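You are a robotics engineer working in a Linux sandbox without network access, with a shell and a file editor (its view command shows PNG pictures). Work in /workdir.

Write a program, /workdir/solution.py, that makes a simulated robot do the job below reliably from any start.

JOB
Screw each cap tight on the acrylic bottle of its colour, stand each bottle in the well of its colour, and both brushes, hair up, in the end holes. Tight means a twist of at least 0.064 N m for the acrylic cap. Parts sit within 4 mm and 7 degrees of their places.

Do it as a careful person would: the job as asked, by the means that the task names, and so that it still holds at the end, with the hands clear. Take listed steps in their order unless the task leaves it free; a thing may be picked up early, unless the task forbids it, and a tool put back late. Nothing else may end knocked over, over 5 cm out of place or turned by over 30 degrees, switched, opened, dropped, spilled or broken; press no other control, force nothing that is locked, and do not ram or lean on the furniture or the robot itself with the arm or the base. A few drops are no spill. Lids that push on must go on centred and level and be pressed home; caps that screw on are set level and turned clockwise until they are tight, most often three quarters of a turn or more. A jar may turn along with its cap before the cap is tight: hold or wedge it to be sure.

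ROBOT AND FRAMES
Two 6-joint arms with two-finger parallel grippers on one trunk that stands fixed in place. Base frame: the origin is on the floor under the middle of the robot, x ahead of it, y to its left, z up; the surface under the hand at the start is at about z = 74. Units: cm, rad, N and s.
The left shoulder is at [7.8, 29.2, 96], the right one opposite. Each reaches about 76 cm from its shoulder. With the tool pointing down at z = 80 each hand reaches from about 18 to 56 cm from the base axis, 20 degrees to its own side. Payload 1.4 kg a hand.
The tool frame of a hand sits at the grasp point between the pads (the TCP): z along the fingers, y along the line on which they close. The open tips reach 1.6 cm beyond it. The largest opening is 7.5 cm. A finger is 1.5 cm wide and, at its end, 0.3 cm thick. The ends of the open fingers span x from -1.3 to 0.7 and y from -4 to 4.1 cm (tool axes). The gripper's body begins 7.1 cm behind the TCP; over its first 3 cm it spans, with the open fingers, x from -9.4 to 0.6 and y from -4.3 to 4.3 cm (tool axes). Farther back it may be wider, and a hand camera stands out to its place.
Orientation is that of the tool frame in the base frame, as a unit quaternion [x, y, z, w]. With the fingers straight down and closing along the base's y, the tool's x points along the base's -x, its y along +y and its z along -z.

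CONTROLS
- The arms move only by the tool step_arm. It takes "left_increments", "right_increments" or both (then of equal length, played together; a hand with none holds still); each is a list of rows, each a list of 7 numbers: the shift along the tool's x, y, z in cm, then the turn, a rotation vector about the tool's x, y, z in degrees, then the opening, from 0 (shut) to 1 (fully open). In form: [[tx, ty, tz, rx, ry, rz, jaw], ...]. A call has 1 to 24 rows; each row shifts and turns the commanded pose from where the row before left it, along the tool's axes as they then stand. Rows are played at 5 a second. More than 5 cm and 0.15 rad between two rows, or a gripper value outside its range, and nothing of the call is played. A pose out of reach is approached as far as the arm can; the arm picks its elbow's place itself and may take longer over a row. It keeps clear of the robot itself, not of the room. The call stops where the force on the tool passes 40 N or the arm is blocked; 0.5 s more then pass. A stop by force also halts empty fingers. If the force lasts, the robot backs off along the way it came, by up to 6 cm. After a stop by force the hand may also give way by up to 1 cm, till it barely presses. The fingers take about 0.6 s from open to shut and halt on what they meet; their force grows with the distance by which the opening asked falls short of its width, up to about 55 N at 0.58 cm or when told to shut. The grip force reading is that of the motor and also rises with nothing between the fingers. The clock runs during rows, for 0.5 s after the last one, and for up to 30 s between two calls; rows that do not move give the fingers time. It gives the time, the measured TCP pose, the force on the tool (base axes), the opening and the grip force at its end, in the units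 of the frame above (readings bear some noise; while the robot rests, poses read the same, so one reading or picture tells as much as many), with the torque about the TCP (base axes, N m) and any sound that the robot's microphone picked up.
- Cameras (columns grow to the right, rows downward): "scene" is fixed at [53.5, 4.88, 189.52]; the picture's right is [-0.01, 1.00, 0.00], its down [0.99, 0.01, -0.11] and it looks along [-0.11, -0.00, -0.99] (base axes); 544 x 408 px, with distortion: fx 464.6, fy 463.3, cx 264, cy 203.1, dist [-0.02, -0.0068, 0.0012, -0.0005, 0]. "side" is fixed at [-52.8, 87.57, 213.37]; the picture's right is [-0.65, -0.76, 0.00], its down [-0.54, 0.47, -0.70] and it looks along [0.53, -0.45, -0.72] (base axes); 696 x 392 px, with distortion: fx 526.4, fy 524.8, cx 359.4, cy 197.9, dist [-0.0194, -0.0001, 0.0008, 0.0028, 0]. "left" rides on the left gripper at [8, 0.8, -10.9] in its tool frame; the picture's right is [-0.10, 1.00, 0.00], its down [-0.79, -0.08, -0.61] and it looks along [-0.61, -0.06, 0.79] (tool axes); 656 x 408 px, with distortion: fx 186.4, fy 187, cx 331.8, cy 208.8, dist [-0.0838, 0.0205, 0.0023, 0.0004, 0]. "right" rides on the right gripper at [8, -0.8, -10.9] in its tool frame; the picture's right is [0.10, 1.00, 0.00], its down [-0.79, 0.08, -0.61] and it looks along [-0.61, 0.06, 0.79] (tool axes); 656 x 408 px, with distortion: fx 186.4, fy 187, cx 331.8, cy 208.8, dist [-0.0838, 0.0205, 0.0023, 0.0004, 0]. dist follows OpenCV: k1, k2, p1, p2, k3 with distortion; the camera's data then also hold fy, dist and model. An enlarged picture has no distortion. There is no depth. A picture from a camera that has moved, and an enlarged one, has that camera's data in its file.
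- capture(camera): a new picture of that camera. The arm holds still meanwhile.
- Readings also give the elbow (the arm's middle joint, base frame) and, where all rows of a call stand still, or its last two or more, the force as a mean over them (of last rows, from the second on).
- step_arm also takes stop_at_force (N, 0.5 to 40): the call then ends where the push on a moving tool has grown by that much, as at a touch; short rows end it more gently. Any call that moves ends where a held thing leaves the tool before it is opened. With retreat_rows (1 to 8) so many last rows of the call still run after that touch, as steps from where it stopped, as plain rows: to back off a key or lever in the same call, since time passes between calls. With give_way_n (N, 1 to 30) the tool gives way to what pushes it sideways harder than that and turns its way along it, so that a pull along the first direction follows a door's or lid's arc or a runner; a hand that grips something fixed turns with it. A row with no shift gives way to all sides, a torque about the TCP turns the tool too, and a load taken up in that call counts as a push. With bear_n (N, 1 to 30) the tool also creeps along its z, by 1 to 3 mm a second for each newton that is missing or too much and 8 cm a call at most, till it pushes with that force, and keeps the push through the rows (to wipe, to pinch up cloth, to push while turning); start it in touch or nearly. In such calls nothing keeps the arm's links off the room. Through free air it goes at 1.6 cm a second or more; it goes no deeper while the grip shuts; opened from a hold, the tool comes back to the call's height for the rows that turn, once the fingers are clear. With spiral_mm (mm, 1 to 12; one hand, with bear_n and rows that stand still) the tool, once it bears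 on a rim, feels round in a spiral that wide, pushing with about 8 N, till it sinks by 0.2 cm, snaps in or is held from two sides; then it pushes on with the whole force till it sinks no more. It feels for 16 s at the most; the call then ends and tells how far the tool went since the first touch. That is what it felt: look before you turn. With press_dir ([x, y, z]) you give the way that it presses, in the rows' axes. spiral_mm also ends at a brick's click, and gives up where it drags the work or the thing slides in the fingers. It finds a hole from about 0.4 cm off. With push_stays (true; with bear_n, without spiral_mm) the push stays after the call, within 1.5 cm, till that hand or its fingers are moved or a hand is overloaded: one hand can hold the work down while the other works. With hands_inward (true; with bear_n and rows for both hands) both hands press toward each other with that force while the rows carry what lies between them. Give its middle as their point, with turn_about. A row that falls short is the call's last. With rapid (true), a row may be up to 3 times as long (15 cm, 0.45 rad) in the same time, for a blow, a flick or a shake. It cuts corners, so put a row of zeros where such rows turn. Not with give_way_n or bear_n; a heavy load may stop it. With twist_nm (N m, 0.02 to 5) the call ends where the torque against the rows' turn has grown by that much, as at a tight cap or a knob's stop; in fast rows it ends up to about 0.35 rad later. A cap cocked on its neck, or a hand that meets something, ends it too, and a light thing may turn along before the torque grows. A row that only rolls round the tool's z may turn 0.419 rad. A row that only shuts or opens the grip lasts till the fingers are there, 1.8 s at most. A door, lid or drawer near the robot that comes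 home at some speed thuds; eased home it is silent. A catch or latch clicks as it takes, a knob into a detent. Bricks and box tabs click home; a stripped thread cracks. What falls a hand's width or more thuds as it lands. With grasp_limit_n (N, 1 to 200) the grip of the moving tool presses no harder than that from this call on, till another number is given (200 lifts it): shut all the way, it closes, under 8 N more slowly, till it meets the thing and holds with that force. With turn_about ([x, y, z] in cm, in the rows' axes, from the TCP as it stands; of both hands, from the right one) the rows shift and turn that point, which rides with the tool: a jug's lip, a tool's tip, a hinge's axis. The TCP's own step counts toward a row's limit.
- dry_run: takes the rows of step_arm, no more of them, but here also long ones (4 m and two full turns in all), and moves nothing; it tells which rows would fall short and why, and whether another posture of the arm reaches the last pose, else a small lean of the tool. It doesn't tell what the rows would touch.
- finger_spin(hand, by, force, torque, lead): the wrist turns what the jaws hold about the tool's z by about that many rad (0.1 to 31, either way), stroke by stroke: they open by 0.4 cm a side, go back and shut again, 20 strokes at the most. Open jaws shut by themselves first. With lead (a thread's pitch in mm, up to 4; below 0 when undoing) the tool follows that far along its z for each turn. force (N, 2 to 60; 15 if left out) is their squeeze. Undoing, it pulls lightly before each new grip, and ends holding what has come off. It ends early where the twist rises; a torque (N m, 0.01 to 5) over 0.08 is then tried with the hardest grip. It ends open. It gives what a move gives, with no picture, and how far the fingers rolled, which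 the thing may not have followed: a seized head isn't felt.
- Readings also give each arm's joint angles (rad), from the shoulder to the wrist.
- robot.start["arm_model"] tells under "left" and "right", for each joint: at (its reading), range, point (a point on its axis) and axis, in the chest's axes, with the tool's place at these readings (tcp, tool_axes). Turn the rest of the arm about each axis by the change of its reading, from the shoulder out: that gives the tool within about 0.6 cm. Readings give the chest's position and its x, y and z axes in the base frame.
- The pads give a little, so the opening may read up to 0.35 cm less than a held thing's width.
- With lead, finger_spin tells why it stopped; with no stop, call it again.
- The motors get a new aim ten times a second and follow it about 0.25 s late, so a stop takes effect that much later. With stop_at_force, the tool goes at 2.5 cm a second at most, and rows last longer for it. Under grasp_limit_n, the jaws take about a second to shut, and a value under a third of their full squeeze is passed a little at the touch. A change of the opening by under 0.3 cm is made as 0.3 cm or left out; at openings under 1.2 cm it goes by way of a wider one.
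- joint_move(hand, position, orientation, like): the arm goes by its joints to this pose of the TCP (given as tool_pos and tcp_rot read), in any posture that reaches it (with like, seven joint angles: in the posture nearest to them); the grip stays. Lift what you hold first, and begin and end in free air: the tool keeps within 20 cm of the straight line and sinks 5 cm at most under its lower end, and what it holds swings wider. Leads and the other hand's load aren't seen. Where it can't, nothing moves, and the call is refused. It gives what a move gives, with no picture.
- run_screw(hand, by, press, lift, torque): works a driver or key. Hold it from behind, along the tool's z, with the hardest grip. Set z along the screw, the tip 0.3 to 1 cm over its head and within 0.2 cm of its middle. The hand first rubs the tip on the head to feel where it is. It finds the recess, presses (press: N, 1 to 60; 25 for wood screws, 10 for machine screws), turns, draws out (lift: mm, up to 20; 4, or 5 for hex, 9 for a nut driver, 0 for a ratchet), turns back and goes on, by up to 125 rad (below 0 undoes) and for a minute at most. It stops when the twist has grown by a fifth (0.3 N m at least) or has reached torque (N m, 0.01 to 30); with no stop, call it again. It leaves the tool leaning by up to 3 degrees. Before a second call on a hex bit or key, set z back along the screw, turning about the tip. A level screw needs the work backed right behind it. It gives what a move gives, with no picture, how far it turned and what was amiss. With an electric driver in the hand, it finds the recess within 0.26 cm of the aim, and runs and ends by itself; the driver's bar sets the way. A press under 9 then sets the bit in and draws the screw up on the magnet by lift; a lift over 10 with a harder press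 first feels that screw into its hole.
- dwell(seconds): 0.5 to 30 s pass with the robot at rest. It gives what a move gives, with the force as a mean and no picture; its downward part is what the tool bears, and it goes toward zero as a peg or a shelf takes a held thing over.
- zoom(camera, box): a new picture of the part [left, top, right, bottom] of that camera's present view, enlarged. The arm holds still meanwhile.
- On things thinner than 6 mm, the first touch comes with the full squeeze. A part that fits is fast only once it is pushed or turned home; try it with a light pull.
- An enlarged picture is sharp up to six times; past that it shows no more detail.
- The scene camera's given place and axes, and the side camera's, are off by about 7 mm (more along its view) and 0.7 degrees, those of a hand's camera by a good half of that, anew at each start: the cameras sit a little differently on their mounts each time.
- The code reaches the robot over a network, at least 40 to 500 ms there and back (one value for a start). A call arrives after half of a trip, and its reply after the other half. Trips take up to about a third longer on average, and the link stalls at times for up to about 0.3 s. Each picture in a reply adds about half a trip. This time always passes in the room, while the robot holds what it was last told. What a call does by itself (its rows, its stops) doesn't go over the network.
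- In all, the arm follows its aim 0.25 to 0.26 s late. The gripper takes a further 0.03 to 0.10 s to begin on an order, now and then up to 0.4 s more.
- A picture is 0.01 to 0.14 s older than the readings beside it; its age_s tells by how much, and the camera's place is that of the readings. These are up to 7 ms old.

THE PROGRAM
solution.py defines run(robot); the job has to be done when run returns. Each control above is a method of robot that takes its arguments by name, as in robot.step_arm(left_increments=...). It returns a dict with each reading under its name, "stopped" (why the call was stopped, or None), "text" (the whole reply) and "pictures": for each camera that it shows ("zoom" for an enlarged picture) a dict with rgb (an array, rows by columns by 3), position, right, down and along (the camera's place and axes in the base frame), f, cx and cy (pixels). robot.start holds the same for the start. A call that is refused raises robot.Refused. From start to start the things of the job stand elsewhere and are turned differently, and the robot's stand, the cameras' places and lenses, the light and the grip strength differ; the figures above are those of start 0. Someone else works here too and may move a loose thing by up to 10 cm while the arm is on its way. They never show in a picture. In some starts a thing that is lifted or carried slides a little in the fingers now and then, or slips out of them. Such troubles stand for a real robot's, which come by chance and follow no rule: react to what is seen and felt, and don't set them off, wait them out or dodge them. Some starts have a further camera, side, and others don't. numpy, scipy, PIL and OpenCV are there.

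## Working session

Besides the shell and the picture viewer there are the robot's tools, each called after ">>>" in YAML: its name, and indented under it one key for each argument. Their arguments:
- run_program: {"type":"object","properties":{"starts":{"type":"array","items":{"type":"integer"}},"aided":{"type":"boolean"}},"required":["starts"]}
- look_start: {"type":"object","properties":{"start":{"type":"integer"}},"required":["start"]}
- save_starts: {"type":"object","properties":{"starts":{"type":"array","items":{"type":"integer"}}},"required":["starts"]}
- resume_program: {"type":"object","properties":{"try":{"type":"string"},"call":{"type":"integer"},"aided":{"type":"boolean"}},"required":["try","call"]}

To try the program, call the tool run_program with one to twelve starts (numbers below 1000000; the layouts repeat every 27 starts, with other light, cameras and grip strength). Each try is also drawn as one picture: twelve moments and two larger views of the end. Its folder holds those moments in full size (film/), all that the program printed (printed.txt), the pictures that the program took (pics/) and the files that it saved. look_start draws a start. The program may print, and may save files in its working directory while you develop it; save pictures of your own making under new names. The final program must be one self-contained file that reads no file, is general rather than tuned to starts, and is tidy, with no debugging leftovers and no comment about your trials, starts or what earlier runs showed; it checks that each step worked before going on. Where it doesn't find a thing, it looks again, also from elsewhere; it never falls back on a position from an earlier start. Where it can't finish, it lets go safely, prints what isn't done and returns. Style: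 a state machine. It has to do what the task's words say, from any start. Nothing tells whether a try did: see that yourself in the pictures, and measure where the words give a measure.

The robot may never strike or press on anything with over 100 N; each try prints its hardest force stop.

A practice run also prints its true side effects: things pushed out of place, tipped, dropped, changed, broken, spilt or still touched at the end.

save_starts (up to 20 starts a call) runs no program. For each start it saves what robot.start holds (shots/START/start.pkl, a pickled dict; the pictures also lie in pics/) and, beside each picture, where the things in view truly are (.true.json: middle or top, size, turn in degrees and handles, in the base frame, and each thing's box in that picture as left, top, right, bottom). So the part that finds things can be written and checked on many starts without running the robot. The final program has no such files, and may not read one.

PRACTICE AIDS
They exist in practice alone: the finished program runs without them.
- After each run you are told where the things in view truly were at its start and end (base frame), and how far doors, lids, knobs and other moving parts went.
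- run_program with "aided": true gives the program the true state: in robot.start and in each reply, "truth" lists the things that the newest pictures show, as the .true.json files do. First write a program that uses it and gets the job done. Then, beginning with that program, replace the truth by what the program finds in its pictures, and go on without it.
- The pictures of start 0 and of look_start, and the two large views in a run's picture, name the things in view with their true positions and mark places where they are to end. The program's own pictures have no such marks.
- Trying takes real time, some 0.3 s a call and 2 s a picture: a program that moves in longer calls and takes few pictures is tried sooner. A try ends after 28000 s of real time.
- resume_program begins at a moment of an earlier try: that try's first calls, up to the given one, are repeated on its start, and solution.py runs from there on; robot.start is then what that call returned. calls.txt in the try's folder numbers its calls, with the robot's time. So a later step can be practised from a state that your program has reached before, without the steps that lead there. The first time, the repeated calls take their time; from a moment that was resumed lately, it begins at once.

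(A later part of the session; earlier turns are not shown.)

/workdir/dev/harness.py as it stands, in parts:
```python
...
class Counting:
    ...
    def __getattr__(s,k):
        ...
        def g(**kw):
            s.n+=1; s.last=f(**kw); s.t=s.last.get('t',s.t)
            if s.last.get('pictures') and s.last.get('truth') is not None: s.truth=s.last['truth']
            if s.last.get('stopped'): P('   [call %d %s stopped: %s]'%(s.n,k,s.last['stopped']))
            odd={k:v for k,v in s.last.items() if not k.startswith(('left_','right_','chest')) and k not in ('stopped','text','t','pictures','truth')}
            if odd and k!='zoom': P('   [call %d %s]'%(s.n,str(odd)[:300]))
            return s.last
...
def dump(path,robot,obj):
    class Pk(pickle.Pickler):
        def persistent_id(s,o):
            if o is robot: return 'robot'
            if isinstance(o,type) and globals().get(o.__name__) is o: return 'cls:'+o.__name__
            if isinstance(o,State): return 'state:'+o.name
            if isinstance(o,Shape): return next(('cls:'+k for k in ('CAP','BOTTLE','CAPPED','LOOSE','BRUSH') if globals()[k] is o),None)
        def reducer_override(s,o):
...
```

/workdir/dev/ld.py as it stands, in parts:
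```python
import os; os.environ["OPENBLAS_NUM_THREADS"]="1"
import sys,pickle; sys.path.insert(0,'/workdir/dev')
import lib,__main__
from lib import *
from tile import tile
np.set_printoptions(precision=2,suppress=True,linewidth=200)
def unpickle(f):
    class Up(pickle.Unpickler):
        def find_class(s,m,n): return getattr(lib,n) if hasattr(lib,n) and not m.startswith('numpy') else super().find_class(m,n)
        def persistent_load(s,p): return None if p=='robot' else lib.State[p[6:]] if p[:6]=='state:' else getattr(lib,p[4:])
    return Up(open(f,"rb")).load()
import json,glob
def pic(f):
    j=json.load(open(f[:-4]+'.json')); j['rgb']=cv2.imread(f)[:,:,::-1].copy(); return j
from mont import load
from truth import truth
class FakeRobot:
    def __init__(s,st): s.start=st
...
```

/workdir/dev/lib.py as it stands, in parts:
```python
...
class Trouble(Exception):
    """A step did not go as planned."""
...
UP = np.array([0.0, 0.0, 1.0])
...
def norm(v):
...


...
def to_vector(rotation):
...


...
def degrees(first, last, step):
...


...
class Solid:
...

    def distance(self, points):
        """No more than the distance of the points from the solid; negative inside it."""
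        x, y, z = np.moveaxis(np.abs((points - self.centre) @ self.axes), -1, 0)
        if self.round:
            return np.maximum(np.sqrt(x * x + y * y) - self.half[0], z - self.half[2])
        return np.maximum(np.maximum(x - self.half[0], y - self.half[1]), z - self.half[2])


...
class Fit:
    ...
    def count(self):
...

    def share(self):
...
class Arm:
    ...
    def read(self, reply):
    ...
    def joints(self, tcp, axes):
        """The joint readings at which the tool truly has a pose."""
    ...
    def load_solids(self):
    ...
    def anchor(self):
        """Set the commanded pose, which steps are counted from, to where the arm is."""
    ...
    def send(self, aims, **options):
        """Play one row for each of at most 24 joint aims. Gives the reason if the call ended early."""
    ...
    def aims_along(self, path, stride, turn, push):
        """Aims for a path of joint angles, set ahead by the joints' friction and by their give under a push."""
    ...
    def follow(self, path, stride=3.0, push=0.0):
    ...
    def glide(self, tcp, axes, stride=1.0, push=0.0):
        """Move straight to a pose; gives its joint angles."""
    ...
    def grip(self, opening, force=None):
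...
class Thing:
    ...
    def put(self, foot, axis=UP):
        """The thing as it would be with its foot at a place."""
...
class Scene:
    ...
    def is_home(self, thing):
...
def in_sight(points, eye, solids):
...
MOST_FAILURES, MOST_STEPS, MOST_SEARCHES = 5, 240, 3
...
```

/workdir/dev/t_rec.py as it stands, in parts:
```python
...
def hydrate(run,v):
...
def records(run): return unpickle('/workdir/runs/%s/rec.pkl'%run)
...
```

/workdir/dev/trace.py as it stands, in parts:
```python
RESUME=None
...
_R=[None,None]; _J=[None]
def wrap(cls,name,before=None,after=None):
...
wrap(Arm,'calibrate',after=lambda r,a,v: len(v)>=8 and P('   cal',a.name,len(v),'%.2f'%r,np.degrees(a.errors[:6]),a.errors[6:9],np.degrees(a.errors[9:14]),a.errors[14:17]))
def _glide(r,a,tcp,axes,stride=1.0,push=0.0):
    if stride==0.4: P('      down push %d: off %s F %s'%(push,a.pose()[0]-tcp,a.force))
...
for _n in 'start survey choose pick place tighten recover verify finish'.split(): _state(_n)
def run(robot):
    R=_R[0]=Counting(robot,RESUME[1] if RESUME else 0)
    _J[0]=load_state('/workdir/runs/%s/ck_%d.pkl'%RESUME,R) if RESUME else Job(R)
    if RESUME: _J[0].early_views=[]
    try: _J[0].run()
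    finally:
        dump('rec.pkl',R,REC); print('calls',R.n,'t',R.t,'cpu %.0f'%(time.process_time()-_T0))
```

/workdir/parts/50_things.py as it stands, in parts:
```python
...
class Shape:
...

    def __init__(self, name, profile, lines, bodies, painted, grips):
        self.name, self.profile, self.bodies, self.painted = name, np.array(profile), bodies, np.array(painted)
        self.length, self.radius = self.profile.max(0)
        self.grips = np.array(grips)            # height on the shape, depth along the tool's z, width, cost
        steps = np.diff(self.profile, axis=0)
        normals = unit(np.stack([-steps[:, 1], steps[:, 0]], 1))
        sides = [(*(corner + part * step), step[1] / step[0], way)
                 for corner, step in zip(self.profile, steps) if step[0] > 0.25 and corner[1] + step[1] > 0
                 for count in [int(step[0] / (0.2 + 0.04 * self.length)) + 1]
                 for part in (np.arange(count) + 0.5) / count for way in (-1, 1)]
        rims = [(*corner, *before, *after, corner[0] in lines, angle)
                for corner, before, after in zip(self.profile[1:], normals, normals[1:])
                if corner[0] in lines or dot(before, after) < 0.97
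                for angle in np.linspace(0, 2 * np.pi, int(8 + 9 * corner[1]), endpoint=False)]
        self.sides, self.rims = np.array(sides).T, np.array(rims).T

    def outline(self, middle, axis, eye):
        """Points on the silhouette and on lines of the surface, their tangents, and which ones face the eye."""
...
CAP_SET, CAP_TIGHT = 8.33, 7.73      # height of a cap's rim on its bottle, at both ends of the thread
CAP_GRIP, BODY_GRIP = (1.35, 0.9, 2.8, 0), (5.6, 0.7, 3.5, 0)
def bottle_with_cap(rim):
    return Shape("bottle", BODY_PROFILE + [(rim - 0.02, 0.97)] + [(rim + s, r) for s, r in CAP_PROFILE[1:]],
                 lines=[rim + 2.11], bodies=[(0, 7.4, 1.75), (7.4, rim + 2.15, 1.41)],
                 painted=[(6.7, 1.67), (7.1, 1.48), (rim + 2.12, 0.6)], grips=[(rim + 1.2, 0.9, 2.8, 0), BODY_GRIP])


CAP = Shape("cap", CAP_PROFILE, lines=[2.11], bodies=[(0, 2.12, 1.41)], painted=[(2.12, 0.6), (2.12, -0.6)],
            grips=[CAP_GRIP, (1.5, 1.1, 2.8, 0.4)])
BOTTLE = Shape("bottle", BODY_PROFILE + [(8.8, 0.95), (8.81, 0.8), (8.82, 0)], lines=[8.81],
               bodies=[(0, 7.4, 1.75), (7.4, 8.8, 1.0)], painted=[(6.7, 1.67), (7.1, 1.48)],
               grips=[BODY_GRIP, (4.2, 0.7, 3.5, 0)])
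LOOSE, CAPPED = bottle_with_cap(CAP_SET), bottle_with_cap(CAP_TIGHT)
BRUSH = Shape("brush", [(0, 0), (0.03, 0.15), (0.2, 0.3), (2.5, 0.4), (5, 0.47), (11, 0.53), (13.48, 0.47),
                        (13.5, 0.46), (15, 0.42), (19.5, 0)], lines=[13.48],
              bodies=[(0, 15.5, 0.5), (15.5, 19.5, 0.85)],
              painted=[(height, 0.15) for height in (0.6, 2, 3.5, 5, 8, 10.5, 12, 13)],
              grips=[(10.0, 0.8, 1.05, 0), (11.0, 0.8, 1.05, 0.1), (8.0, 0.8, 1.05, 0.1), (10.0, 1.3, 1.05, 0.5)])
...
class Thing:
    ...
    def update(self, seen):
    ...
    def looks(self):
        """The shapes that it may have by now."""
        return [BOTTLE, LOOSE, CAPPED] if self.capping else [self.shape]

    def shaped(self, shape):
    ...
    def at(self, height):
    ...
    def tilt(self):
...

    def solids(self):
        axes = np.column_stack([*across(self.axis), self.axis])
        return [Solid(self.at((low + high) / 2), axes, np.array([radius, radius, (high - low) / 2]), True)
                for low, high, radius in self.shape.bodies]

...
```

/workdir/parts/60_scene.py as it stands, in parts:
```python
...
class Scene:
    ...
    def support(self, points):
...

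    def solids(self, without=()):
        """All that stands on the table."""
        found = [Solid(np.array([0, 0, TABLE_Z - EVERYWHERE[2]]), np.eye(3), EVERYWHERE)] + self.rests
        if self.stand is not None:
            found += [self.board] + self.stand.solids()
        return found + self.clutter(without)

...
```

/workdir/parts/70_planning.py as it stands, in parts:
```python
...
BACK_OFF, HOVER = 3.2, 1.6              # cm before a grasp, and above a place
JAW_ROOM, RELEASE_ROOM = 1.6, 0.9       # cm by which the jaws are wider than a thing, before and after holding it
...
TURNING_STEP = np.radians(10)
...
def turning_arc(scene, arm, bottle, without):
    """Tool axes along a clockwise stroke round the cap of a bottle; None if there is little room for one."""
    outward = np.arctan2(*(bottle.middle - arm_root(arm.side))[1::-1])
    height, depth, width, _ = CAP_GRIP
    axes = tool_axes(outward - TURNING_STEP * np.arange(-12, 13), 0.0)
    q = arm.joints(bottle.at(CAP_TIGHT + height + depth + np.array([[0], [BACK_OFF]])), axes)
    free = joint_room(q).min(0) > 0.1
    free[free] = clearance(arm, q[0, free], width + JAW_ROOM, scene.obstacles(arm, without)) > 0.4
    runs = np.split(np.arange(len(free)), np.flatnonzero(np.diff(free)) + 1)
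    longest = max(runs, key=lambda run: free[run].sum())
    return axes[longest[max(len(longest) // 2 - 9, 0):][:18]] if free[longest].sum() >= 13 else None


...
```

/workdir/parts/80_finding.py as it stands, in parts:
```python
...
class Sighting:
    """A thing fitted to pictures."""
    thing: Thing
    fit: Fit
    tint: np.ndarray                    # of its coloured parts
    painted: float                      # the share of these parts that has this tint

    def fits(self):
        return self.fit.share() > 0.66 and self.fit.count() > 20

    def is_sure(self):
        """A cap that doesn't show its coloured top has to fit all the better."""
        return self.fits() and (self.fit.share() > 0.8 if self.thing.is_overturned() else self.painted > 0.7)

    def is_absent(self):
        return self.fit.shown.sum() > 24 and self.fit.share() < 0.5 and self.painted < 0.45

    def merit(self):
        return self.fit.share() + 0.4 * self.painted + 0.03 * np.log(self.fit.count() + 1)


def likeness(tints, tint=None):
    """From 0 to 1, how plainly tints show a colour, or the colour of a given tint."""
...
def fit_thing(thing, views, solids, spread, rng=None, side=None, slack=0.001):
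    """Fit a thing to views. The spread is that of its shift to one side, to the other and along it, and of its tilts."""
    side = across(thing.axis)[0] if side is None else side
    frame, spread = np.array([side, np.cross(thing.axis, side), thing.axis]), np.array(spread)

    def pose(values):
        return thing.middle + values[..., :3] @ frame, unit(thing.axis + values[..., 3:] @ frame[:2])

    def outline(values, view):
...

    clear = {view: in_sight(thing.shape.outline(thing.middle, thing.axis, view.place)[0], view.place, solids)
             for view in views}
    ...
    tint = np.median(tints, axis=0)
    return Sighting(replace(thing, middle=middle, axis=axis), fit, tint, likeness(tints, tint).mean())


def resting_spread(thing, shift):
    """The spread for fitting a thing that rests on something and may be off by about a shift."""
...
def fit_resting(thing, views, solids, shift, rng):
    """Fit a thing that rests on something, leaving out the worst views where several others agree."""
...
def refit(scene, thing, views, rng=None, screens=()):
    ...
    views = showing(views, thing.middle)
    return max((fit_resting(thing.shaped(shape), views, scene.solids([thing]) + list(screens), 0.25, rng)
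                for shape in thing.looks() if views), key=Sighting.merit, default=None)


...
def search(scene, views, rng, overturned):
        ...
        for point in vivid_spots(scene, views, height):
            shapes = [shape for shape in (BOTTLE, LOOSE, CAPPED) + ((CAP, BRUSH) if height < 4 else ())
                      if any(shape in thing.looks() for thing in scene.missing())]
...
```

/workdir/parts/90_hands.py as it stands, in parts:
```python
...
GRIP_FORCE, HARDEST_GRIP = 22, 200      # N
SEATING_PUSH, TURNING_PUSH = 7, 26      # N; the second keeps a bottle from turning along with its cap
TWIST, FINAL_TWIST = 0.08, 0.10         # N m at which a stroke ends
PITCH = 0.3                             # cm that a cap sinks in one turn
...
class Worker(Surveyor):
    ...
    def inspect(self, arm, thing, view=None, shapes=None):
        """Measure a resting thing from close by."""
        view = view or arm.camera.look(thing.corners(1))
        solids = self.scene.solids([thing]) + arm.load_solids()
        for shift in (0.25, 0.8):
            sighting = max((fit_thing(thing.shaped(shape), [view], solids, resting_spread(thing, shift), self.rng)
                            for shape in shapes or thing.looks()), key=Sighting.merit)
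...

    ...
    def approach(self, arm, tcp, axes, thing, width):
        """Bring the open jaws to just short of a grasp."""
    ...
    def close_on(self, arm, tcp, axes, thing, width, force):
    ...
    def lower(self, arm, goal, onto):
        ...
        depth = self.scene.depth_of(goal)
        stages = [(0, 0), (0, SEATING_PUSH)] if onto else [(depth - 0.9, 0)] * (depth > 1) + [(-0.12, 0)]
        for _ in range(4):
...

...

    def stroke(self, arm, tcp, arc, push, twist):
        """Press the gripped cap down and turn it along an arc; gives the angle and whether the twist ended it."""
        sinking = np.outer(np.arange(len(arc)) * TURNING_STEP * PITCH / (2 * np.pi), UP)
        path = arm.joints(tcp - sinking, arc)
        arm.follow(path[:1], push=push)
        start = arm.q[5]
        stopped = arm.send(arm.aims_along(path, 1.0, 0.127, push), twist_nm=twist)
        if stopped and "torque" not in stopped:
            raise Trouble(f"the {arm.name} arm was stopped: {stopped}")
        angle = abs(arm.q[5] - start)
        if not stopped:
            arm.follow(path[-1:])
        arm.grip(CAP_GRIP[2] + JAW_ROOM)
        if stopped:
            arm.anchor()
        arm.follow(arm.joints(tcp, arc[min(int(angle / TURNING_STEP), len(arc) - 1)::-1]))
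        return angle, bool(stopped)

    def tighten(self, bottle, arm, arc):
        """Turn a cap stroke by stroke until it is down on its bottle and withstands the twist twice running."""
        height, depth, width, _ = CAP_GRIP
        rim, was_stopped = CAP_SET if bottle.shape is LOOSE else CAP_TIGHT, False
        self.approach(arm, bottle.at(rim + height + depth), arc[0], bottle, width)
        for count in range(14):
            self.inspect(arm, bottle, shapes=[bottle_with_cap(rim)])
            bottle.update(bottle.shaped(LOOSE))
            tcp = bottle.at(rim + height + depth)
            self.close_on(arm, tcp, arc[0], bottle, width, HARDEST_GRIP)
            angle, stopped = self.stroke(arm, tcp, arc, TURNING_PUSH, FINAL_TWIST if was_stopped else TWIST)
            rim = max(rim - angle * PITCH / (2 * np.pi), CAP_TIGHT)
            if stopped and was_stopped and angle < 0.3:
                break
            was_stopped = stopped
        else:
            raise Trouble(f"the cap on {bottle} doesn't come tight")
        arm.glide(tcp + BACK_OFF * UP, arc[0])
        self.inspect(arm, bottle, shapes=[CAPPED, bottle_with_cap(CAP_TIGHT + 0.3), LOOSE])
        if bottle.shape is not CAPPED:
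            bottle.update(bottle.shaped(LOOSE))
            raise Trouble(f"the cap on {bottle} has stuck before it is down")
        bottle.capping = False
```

View /workdir/view/a.png

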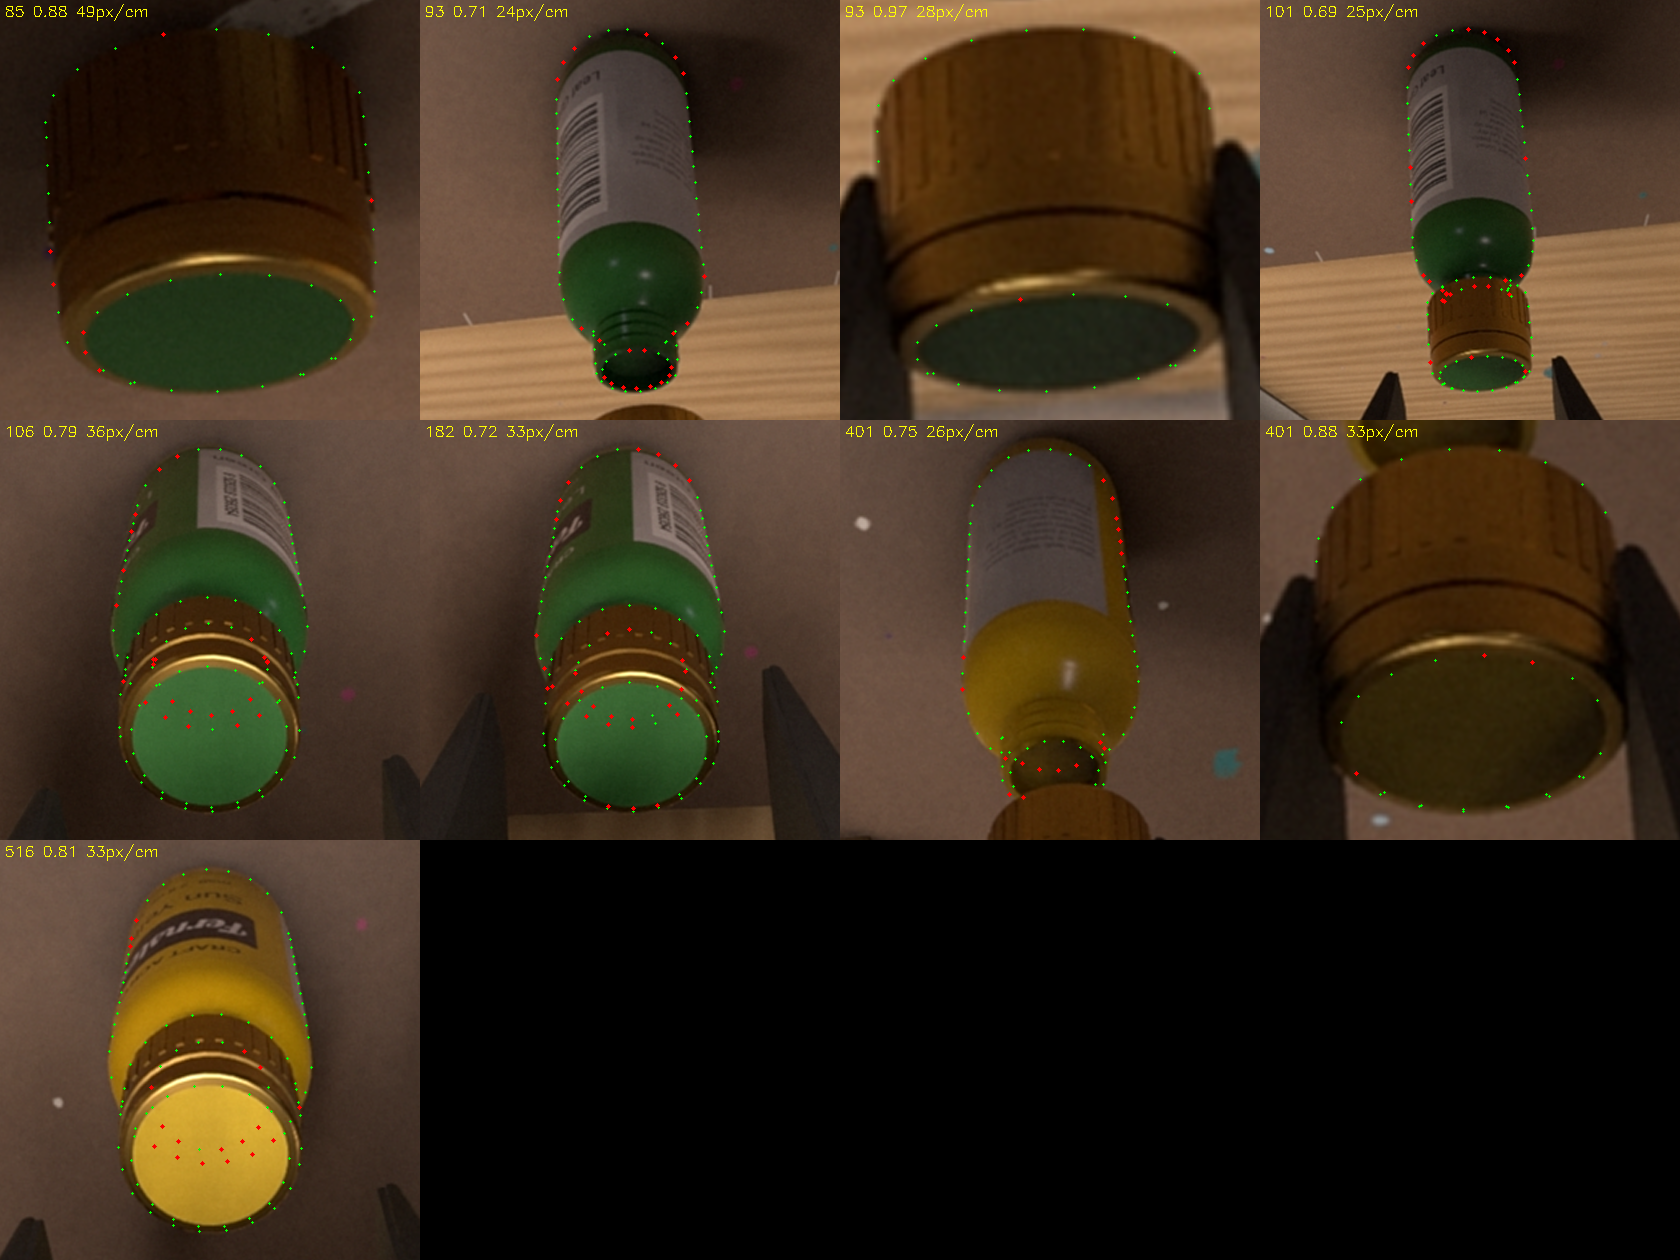

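```bash
cd /workdir; python3 - <<'P'
def sub(f,a,b,n=1):
    s=open(f).read(); assert s.count(a)>=1,(f,a); open(f,'w').write(s.replace(a,b) if n==0 else s.replace(a,b,n))
f='parts/50_things.py'
sub(f,'''    def __init__(self, name, profile, lines, bodies, painted, grips):
        self.name, self.profile, self.bodies, self.painted = name, np.array(profile), bodies, np.array(painted)
''','''    def __init__(self, name, profile, lines, bodies, painted, grips, rim=None):
        self.name, self.profile, self.bodies, self.painted = name, np.array(profile), bodies, np.array(painted)
        self.rim = rim                          # the height of the cap's rim, if it is a bottle with its cap on
''')
sub(f,'''grips=[(rim + 1.2, 0.9, 2.8, 0), BODY_GRIP])''','''grips=[(rim + 1.2, 0.9, 2.8, 0), BODY_GRIP],
                 rim=rim)''')
sub(f,'''LOOSE, CAPPED = bottle_with_cap(CAP_SET), bottle_with_cap(CAP_TIGHT)
''','''SCREWING = [bottle_with_cap(rim) for rim in np.linspace(CAP_SET, CAP_TIGHT, 4)]
LOOSE, CAPPED = SCREWING[0], SCREWING[-1]
''')
sub(f,'''[BOTTLE, LOOSE, CAPPED] if self.capping''','''[BOTTLE] + SCREWING if self.capping''')
sub(f,'''    def solids(self):
        axes = np.column_stack''','''    def distance(self, points):
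        """Negative for points well inside the thing itself."""
        height = (points - self.at(0)) @ self.axis
        return norm(points - self.at(height)) - np.interp(height, *self.shape.profile.T, left=0, right=0) + 0.03

    def solids(self):
        axes = np.column_stack''')
f='parts/80_finding.py'
sub(f,'''in_sight(thing.shape.outline(thing.middle, thing.axis, view.place)[0], view.place, solids)''','''in_sight(thing.shape.outline(thing.middle, thing.axis, view.place)[0], view.place, solids + [thing])''')
sub(f,'''(BOTTLE, LOOSE, CAPPED) + ((CAP, BRUSH) if height < 4 else ())''','''[BOTTLE] + SCREWING + ([CAP, BRUSH] if height < 4 else [])''')
f='parts/70_planning.py'
sub(f,'''axes[longest[max(len(longest) // 2 - 9, 0):][:18]]''','''axes[longest[max(len(longest) // 2 - 8, 0):][:16]]''')
f='parts/90_hands.py'
s=open(f).read()
a=s.index('    def stroke(')
s=s[:a]+'''    def stroke(self, arm, tcp, arc, push, twist):
        """Press the gripped cap down and turn it along an arc; gives the angle and whether the twist ended it."""
        sinking = np.outer(np.arange(len(arc)) * TURNING_STEP * PITCH / (2 * np.pi), UP)
        path = arm.joints(tcp - sinking, arc)
        arm.follow(path[:1], push=push)
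        stopped = arm.send(arm.aims_along(path, 2.0, 0.125, push), twist_nm=twist)
        if stopped and "torque" not in stopped:
            raise Trouble(f"the {arm.name} arm was stopped: {stopped}")
        angle = norm(to_vector(arm.pose()[1] @ arc[0].T))
        if not stopped:
            arm.follow(path[-1:])
        arm.grip(CAP_GRIP[2] + JAW_ROOM)
        if stopped:
            arm.anchor()
        arm.follow(arm.joints(tcp, arc[min(int(angle / TURNING_STEP), len(arc) - 1)::-1]))
        return angle, bool(stopped)

    def tighten(self, bottle, arm, arc):
        """Turn a cap stroke by stroke until the twist rises, and then prove it tight with a harder twist."""
        height, depth, width, _ = CAP_GRIP
        self.approach(arm, bottle.at(bottle.shape.rim + height + depth), arc[0], bottle, width)
        left, push, proving = (bottle.shape.rim - CAP_TIGHT) * 2 * np.pi / PITCH, TURNING_PUSH, False
        for _ in range(16):
            self.inspect(arm, bottle, shapes=SCREWING)
            tcp = bottle.at(bottle.shape.rim + height + depth)
            self.close_on(arm, tcp, arc[0], bottle, width, HARDEST_GRIP)
            steps = 3 if proving else int(abs(left) / TURNING_STEP) + 3
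            angle, stopped = self.stroke(arm, tcp, arc[:steps + 1], push, PROVING_TWIST if proving else TWIST)
            if proving and stopped:
                break
            left, push, proving = left - angle, min(push + 2 * proving, HARDEST_PUSH), stopped
        else:
            raise Trouble(f"the cap on {bottle} doesn't come tight")
        arm.glide(tcp + BACK_OFF * UP, arc[0])
        self.inspect(arm, bottle, shapes=SCREWING)
        if bottle.shape not in SCREWING[-2:]:
            raise Trouble(f"the cap on {bottle} has stuck before it is down")
        bottle.update(bottle.shaped(CAPPED))
        bottle.capping = False
'''
s=s.replace('''SEATING_PUSH, TURNING_PUSH = 7, 26      # N; the second keeps a bottle from turning along with its cap
TWIST, FINAL_TWIST = 0.08, 0.10         # N m at which a stroke ends''','''SEATING_PUSH = 7
TURNING_PUSH, HARDEST_PUSH = 27, 33     # N; the push wedges a bottle on the board, so that it doesn't turn along
TWIST, PROVING_TWIST = 0.05, 0.075      # N m at which a stroke ends''')
s=s.replace('''stages = [(0, 0), (0, SEATING_PUSH)] if onto else [(depth - 0.9, 0)] * (depth > 1) + [(-0.12, 0)]''','''stages = [(0.2, 0), (0, SEATING_PUSH)] if onto else [(depth - 0.9, 0)] * int(depth > 1) + [(-0.12, 0)]''')
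open(f,'w').write(s)
f='dev/harness.py'
sub(f,'''s.n+=1; s.last=f(**kw);''','''s.last=f(**kw); s.n+=1;''')
sub(f,'''and k not in ('stopped',''','''and 'joints allow' not in k and k not in ('stopped',''')
sub(f,'''for k in ('CAP','BOTTLE','CAPPED','LOOSE','BRUSH') if globals()[k] is o),None)''','''for k in ('CAP','BOTTLE','CAPPED','LOOSE','BRUSH','_S1','_S2') if globals()[k] is o),None)''')
sub(f,'''LOGF=''','''_S1,_S2=SCREWING[1:3]
LOGF=''')
f='dev/ld.py'
sub(f,'''from tile import tile''','''lib._S1,lib._S2=SCREWING[1:3]
from tile import tile''')
f='dev/trace.py'
sub(f,'''def _glide(''','''SENDS=[]
def _send(r,a,aims,**o):
    import sys
    names=[]; f=sys._getframe()
    while f:
        if f.f_code.co_name not in('g','_send','run','<module>','_run_code'): names.append(f.f_code.co_name)
        f=f.f_back
    SENDS.append(dict(n=_R[0].n,t=_R[0].t,side=a.side,aims=np.array(aims),q=a.q,force=a.force,moment=_R[0].last[a.name+'_moment'],gap=a.gap,where=names[:5],stopped=r,errors=a.errors))
wrap(Arm,'send',after=_send)
def _glide(''')
sub(f,'''dump('rec.pkl',R,REC);''','''dump('rec.pkl',R,REC); dump('sends.pkl',R,SENDS);''')
sub(f,'''def run(robot):
''','''import os
START=int(os.getcwd().split('start')[-1].split('_')[0])
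def _limit(job):
    m=MODES.get(START,MODES.get(None))
    if m is None or job.scene.hues is None: return
    sc=job.scene
    for t in sc.bottles+sc.caps+sc.brushes:
        want=('b' in m) if t.shape is BRUSH else str(t.paint) in m
        if not want: t.failures=99
    if all(sc.is_home(t) or t.failures>=MOST_FAILURES for t in sc.bottles+sc.brushes):
        if '+' in m:
            MODES[START]=None
            for t in sc.bottles+sc.caps+sc.brushes: t.failures%=99
        else: job.searches=9
wrap(Job,'choose',before=_limit)
def run(robot):
''')
sub(f,'''#RESUME''','''MODES={}
#CONFIG''')
P
cat > dev/go.sh <<'P'
#!/bin/bash
# go.sh "python config line(s)": build with harness; e.g. go.sh "RESUME=('019_start2',80); MODES={None:'0b'}"
cd /workdir; python3 - "$1" <<'Q'
import sys
open('dev/trace_cfg.py','w').write(open('dev/trace.py').read().replace('#CONFIG',sys.argv[1]))
Q
dev/build.sh dev/harness.py dev/trace_cfg.py
P
chmod +x dev/go.sh; dev/go.sh "MODES={None:'0b'}"
cat > dev/t_refit.py <<'P'
import sys; sys.path.insert(0,'/workdir/dev')
from t_rec import *
run=sys.argv[1]; rng=np.random.default_rng(0); seen=set()
for r in records(run):
    v=r['views'][0]; th=r['thing']
    if r['slack']>.01 or (v.call,th.shape.name) in seen: continue
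    seen.add((v.call,th.shape.name)); hydrate(run,v)
    shapes=[CAP] if th.shape.name=='cap' else [BRUSH] if th.shape.name=='brush' else [BOTTLE]+SCREWING
    true=(r['out'].at(4.4) if th.shape.name=='bottle' else r['out'].middle)-r['truth'][0]
    S=[fit_thing(th.shaped(s),[v],r['solids'],r['spread'],rng,r['side']) for s in shapes]
    b=max(S,key=Sighting.merit)
    print(v.call,th.shape.name,'%.2f'%r['share'],'->',' '.join('%.2f%s'%(s.fit.share(),'*' if s is b else ' ') for s in S),'n',b.fit.count(),'err',(b.thing.at(4.4) if th.shape.name=='bottle' else b.thing.middle)-true,'tilt %.1f'%np.degrees(b.thing.tilt()))
P
python3 dev/t_refit.py 019_start2
```

```text
85 cap 0.88 -> 0.83* n 40 err [ 0.19 -0.02  0.19] tilt 0.6
91 cap 1.00 -> 1.00* n 29 err [ 0.17 -0.03  0.05] tilt 0.7
93 cap 0.90 -> 0.90* n 26 err [ 0.16 -0.04 -0.01] tilt 0.5
93 bottle 0.71 -> 0.74* 0.63  0.66  0.59  0.53  n 53 err [-0.13  0.03  0.04] tilt 0.2
101 bottle 0.61 -> 0.52  0.78  0.81  0.84* 0.68  n 67 err [0.25 0.08 0.31] tilt 0.5
106 bottle 0.79 -> 0.55  0.93* 0.76  0.73  0.63  n 75 err [-0.03 -0.04  0.06] tilt 0.2
150 bottle 0.79 -> 0.64  0.94* 0.86  0.77  0.71  n 76 err [-0.07  0.13  0.06] tilt 0.3
162 bottle 0.74 -> 0.63  0.83  0.88* 0.81  0.68  n 74 err [0.06 0.13 0.14] tilt 0.1
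172 bottle 0.73 -> 0.66  0.83  0.86  0.87* 0.83  n 73 err [-0.01  0.13  0.17] tilt 0.2
182 bottle 0.72 -> 0.62  0.67  0.81  0.88* 0.80  n 74 err [0.04 0.13 0.09] tilt 0.4
195 bottle 0.72 -> 0.66  0.73  0.78  0.86* 0.86  n 71 err [0.02 0.11 0.01] tilt 0.4
206 bottle 0.75 -> 0.59  0.62  0.71  0.77  0.86* n 72 err [0.11 0.1  0.12] tilt 0.4
216 bottle 0.72 -> 0.67  0.77  0.74  0.84  0.89* n 67 err [0.01 0.15 0.09] tilt 0.2
226 bottle 0.76 -> 0.54  0.68  0.69  0.73  0.81* n 68 err [ 0.1  -0.01  0.13] tilt 0.8
270 bottle 0.56 -> 0.52  0.77  0.67  0.80  0.83* n 69 err [-0.05  0.   -0.06] tilt 0.5
308 bottle 0.71 -> 0.53  0.66  0.63  0.73  0.84* n 69 err [ 0.03 -0.07 -0.03] tilt 0.4
354 bottle 0.56 -> 0.48  0.66  0.72  0.75  0.80* n 66 err [ 0.11  0.03 -0.02] tilt 0.5
393 cap 0.84 -> 0.88* n 44 err [ 0.14 -0.07  0.11] tilt 1.7
399 cap 0.93 -> 0.93* n 27 err [ 0.01 -0.06 -0.03] tilt 0.6
401 cap 0.88 -> 0.88* n 28 err [ 0.08 -0.06 -0.14] tilt 1.2
401 bottle 0.75 -> 0.85* 0.67  0.61  0.66  0.61  n 55 err [-0.16 -0.02 -0.01] tilt 0.5
410 bottle 0.70 -> 0.65  0.85* 0.81  0.71  0.72  n 70 err [ 0.09 -0.03  0.  ] tilt 1.9
415 bottle 0.73 -> 0.49  0.90* 0.86  0.88  0.69  n 73 err [-0.04 -0.01 -0.01] tilt 0.3
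425 bottle 0.75 -> 0.61  0.81  0.94* 0.84  0.76  n 77 err [0.05 0.04 0.06] tilt 0.3
434 bottle 0.81 -> 0.60  0.82  0.90  0.92* 0.83  n 76 err [-0.03  0.02  0.04] tilt 0.6
446 bottle 0.72 -> 0.54  0.75  0.82* 0.80  0.82  n 67 err [ 0.02  0.02 -0.12] tilt 0.3
456 bottle 0.69 -> 0.64  0.63  0.66  0.76  0.83* n 68 err [0.02 0.08 0.01] tilt 0.6
467 bottle 0.76 -> 0.61  0.77  0.71  0.79  0.87* n 66 err [-0.07  0.08 -0.01] tilt 0.4
477 bottle 0.80 -> 0.63  0.67  0.70  0.76  0.88* n 74 err [-0.02  0.12 -0.02] tilt 0.5
486 bottle 0.64 -> 0.53  0.73  0.55  0.69  0.95* n 72 err [ 0.02  0.02 -0.05] tilt 2.7
496 bottle 0.78 -> 0.72  0.63  0.73  0.77  0.93* n 76 err [-0.02  0.12  0.01] tilt 0.5
507 bottle 0.77 -> 0.69  0.60  0.75  0.83  0.91* n 75 err [-0.02  0.1   0.01] tilt 0.3
516 bottle 0.81 -> 0.60  0.63  0.74  0.84  0.95* n 79 err [-0.05 -0.07  0.02] tilt 0.3
522 bottle 0.88 -> 0.93* 0.57  0.60  0.52  0.57  n 71 err [0.05 0.02 0.09] tilt 1.3
529 bottle 0.78 -> 0.83* 0.73  0.75  0.75  0.67  n 50 err [-0.08  0.14  0.1 ] tilt 0.9
```

```bash
cd /workdir; cat > dev/ed.py <<'P'
def sub(f,a,b,n=1):
    f='/workdir/'+f if not f.startswith('/') else f
    s=open(f).read(); assert s.count(a)>=1,(f,a); assert n==0 or s.count(a)==1,('ambiguous',f,a); open(f,'w').write(s.replace(a,b))
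def between(f,a,b,new):
    f='/workdir/'+f; s=open(f).read(); i=s.index(a); j=len(s) if b is None else s.index(b,i); open(f,'w').write(s[:i]+new+s[j:])
P
python3 - <<'P'
import sys; sys.path.insert(0,'dev')
from ed import *
f='parts/80_finding.py'
sub(f,'''    painted: float                      # the share of these parts that has this tint
''','''    painted: float                      # the share of these parts that has this tint
    strain: float                       # how far it is from where it was expected, in squared spreads
''')
sub(f,'''0.03 * np.log(self.fit.count() + 1)''','''0.03 * np.log(self.fit.count() + 1) - 0.008 * min(self.strain, 20)''')
sub(f,'''fit, tint, likeness(tints, tint).mean())''','''fit, tint, likeness(tints, tint).mean(),
                    np.sum((fit.values / spread) ** 2))''')
f='parts/60_scene.py'
sub(f,'''    def solids(self, without=()):''','''    def settled(self, thing):
        """A thing that stands about upright on the board or the table, set exactly so."""
        foot = thing.at(0) * [1, 1, 0] + self.support(thing.at(0)) * UP
        return thing.put(foot) if thing.tilt() < 0.1 and norm(foot - thing.at(0)) < 0.35 else thing

    def solids(self, without=()):''')
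sub('parts/80_finding.py','''fit_resting(thing.shaped(shape), views, scene.solids([thing]) + list(screens), 0.25, rng)''','''fit_resting(scene.settled(thing).shaped(shape), views, scene.solids([thing]) + list(screens), 0.25, rng)''')
f='parts/90_hands.py'
sub(f,'''        solids = self.scene.solids([thing]) + arm.load_solids()
''','''        solids, guess = self.scene.solids([thing]) + arm.load_solids(), self.scene.settled(thing)
''')
sub(f,'''fit_thing(thing.shaped(shape), [view], solids, resting_spread(thing, shift), self.rng)''','''fit_thing(guess.shaped(shape), [view], solids, resting_spread(guess, shift), self.rng)''')
P
dev/go.sh "MODES={None:'0b'}"; python3 dev/t_refit.py 019_start2 | cut -c1-80 | sed -n '4,16p'
```

```text
93 bottle 0.71 -> 0.74* 0.63  0.66  0.59  0.53  n 53 err [-0.13  0.03  0.04] til
101 bottle 0.61 -> 0.52  0.78* 0.81  0.84  0.68  n 65 err [-0.09  0.08  0.07] ti
106 bottle 0.79 -> 0.55  0.93* 0.76  0.73  0.63  n 75 err [-0.03 -0.04  0.06] ti
150 bottle 0.79 -> 0.64  0.94* 0.86  0.77  0.71  n 76 err [-0.07  0.13  0.06] ti
162 bottle 0.74 -> 0.63  0.83  0.88* 0.81  0.68  n 74 err [0.06 0.13 0.14] tilt 
172 bottle 0.73 -> 0.66  0.83  0.86* 0.87  0.83  n 72 err [-0.02  0.14  0.05] ti
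182 bottle 0.72 -> 0.62  0.67  0.81  0.88* 0.80  n 74 err [0.04 0.13 0.09] tilt 
195 bottle 0.72 -> 0.66  0.73  0.78  0.86* 0.86  n 71 err [0.02 0.11 0.01] tilt 
206 bottle 0.75 -> 0.59  0.62  0.71  0.77  0.86* n 72 err [0.11 0.1  0.12] tilt 
216 bottle 0.72 -> 0.67  0.77  0.74  0.84  0.89* n 67 err [0.01 0.15 0.09] tilt 
226 bottle 0.76 -> 0.54  0.68  0.69  0.73  0.81* n 68 err [ 0.1  -0.01  0.13] ti
270 bottle 0.56 -> 0.52  0.77  0.67  0.80  0.83* n 69 err [-0.05  0.   -0.06] ti
308 bottle 0.71 -> 0.53  0.66  0.63  0.73  0.84* n 69 err [ 0.03 -0.07 -0.03] ti
```

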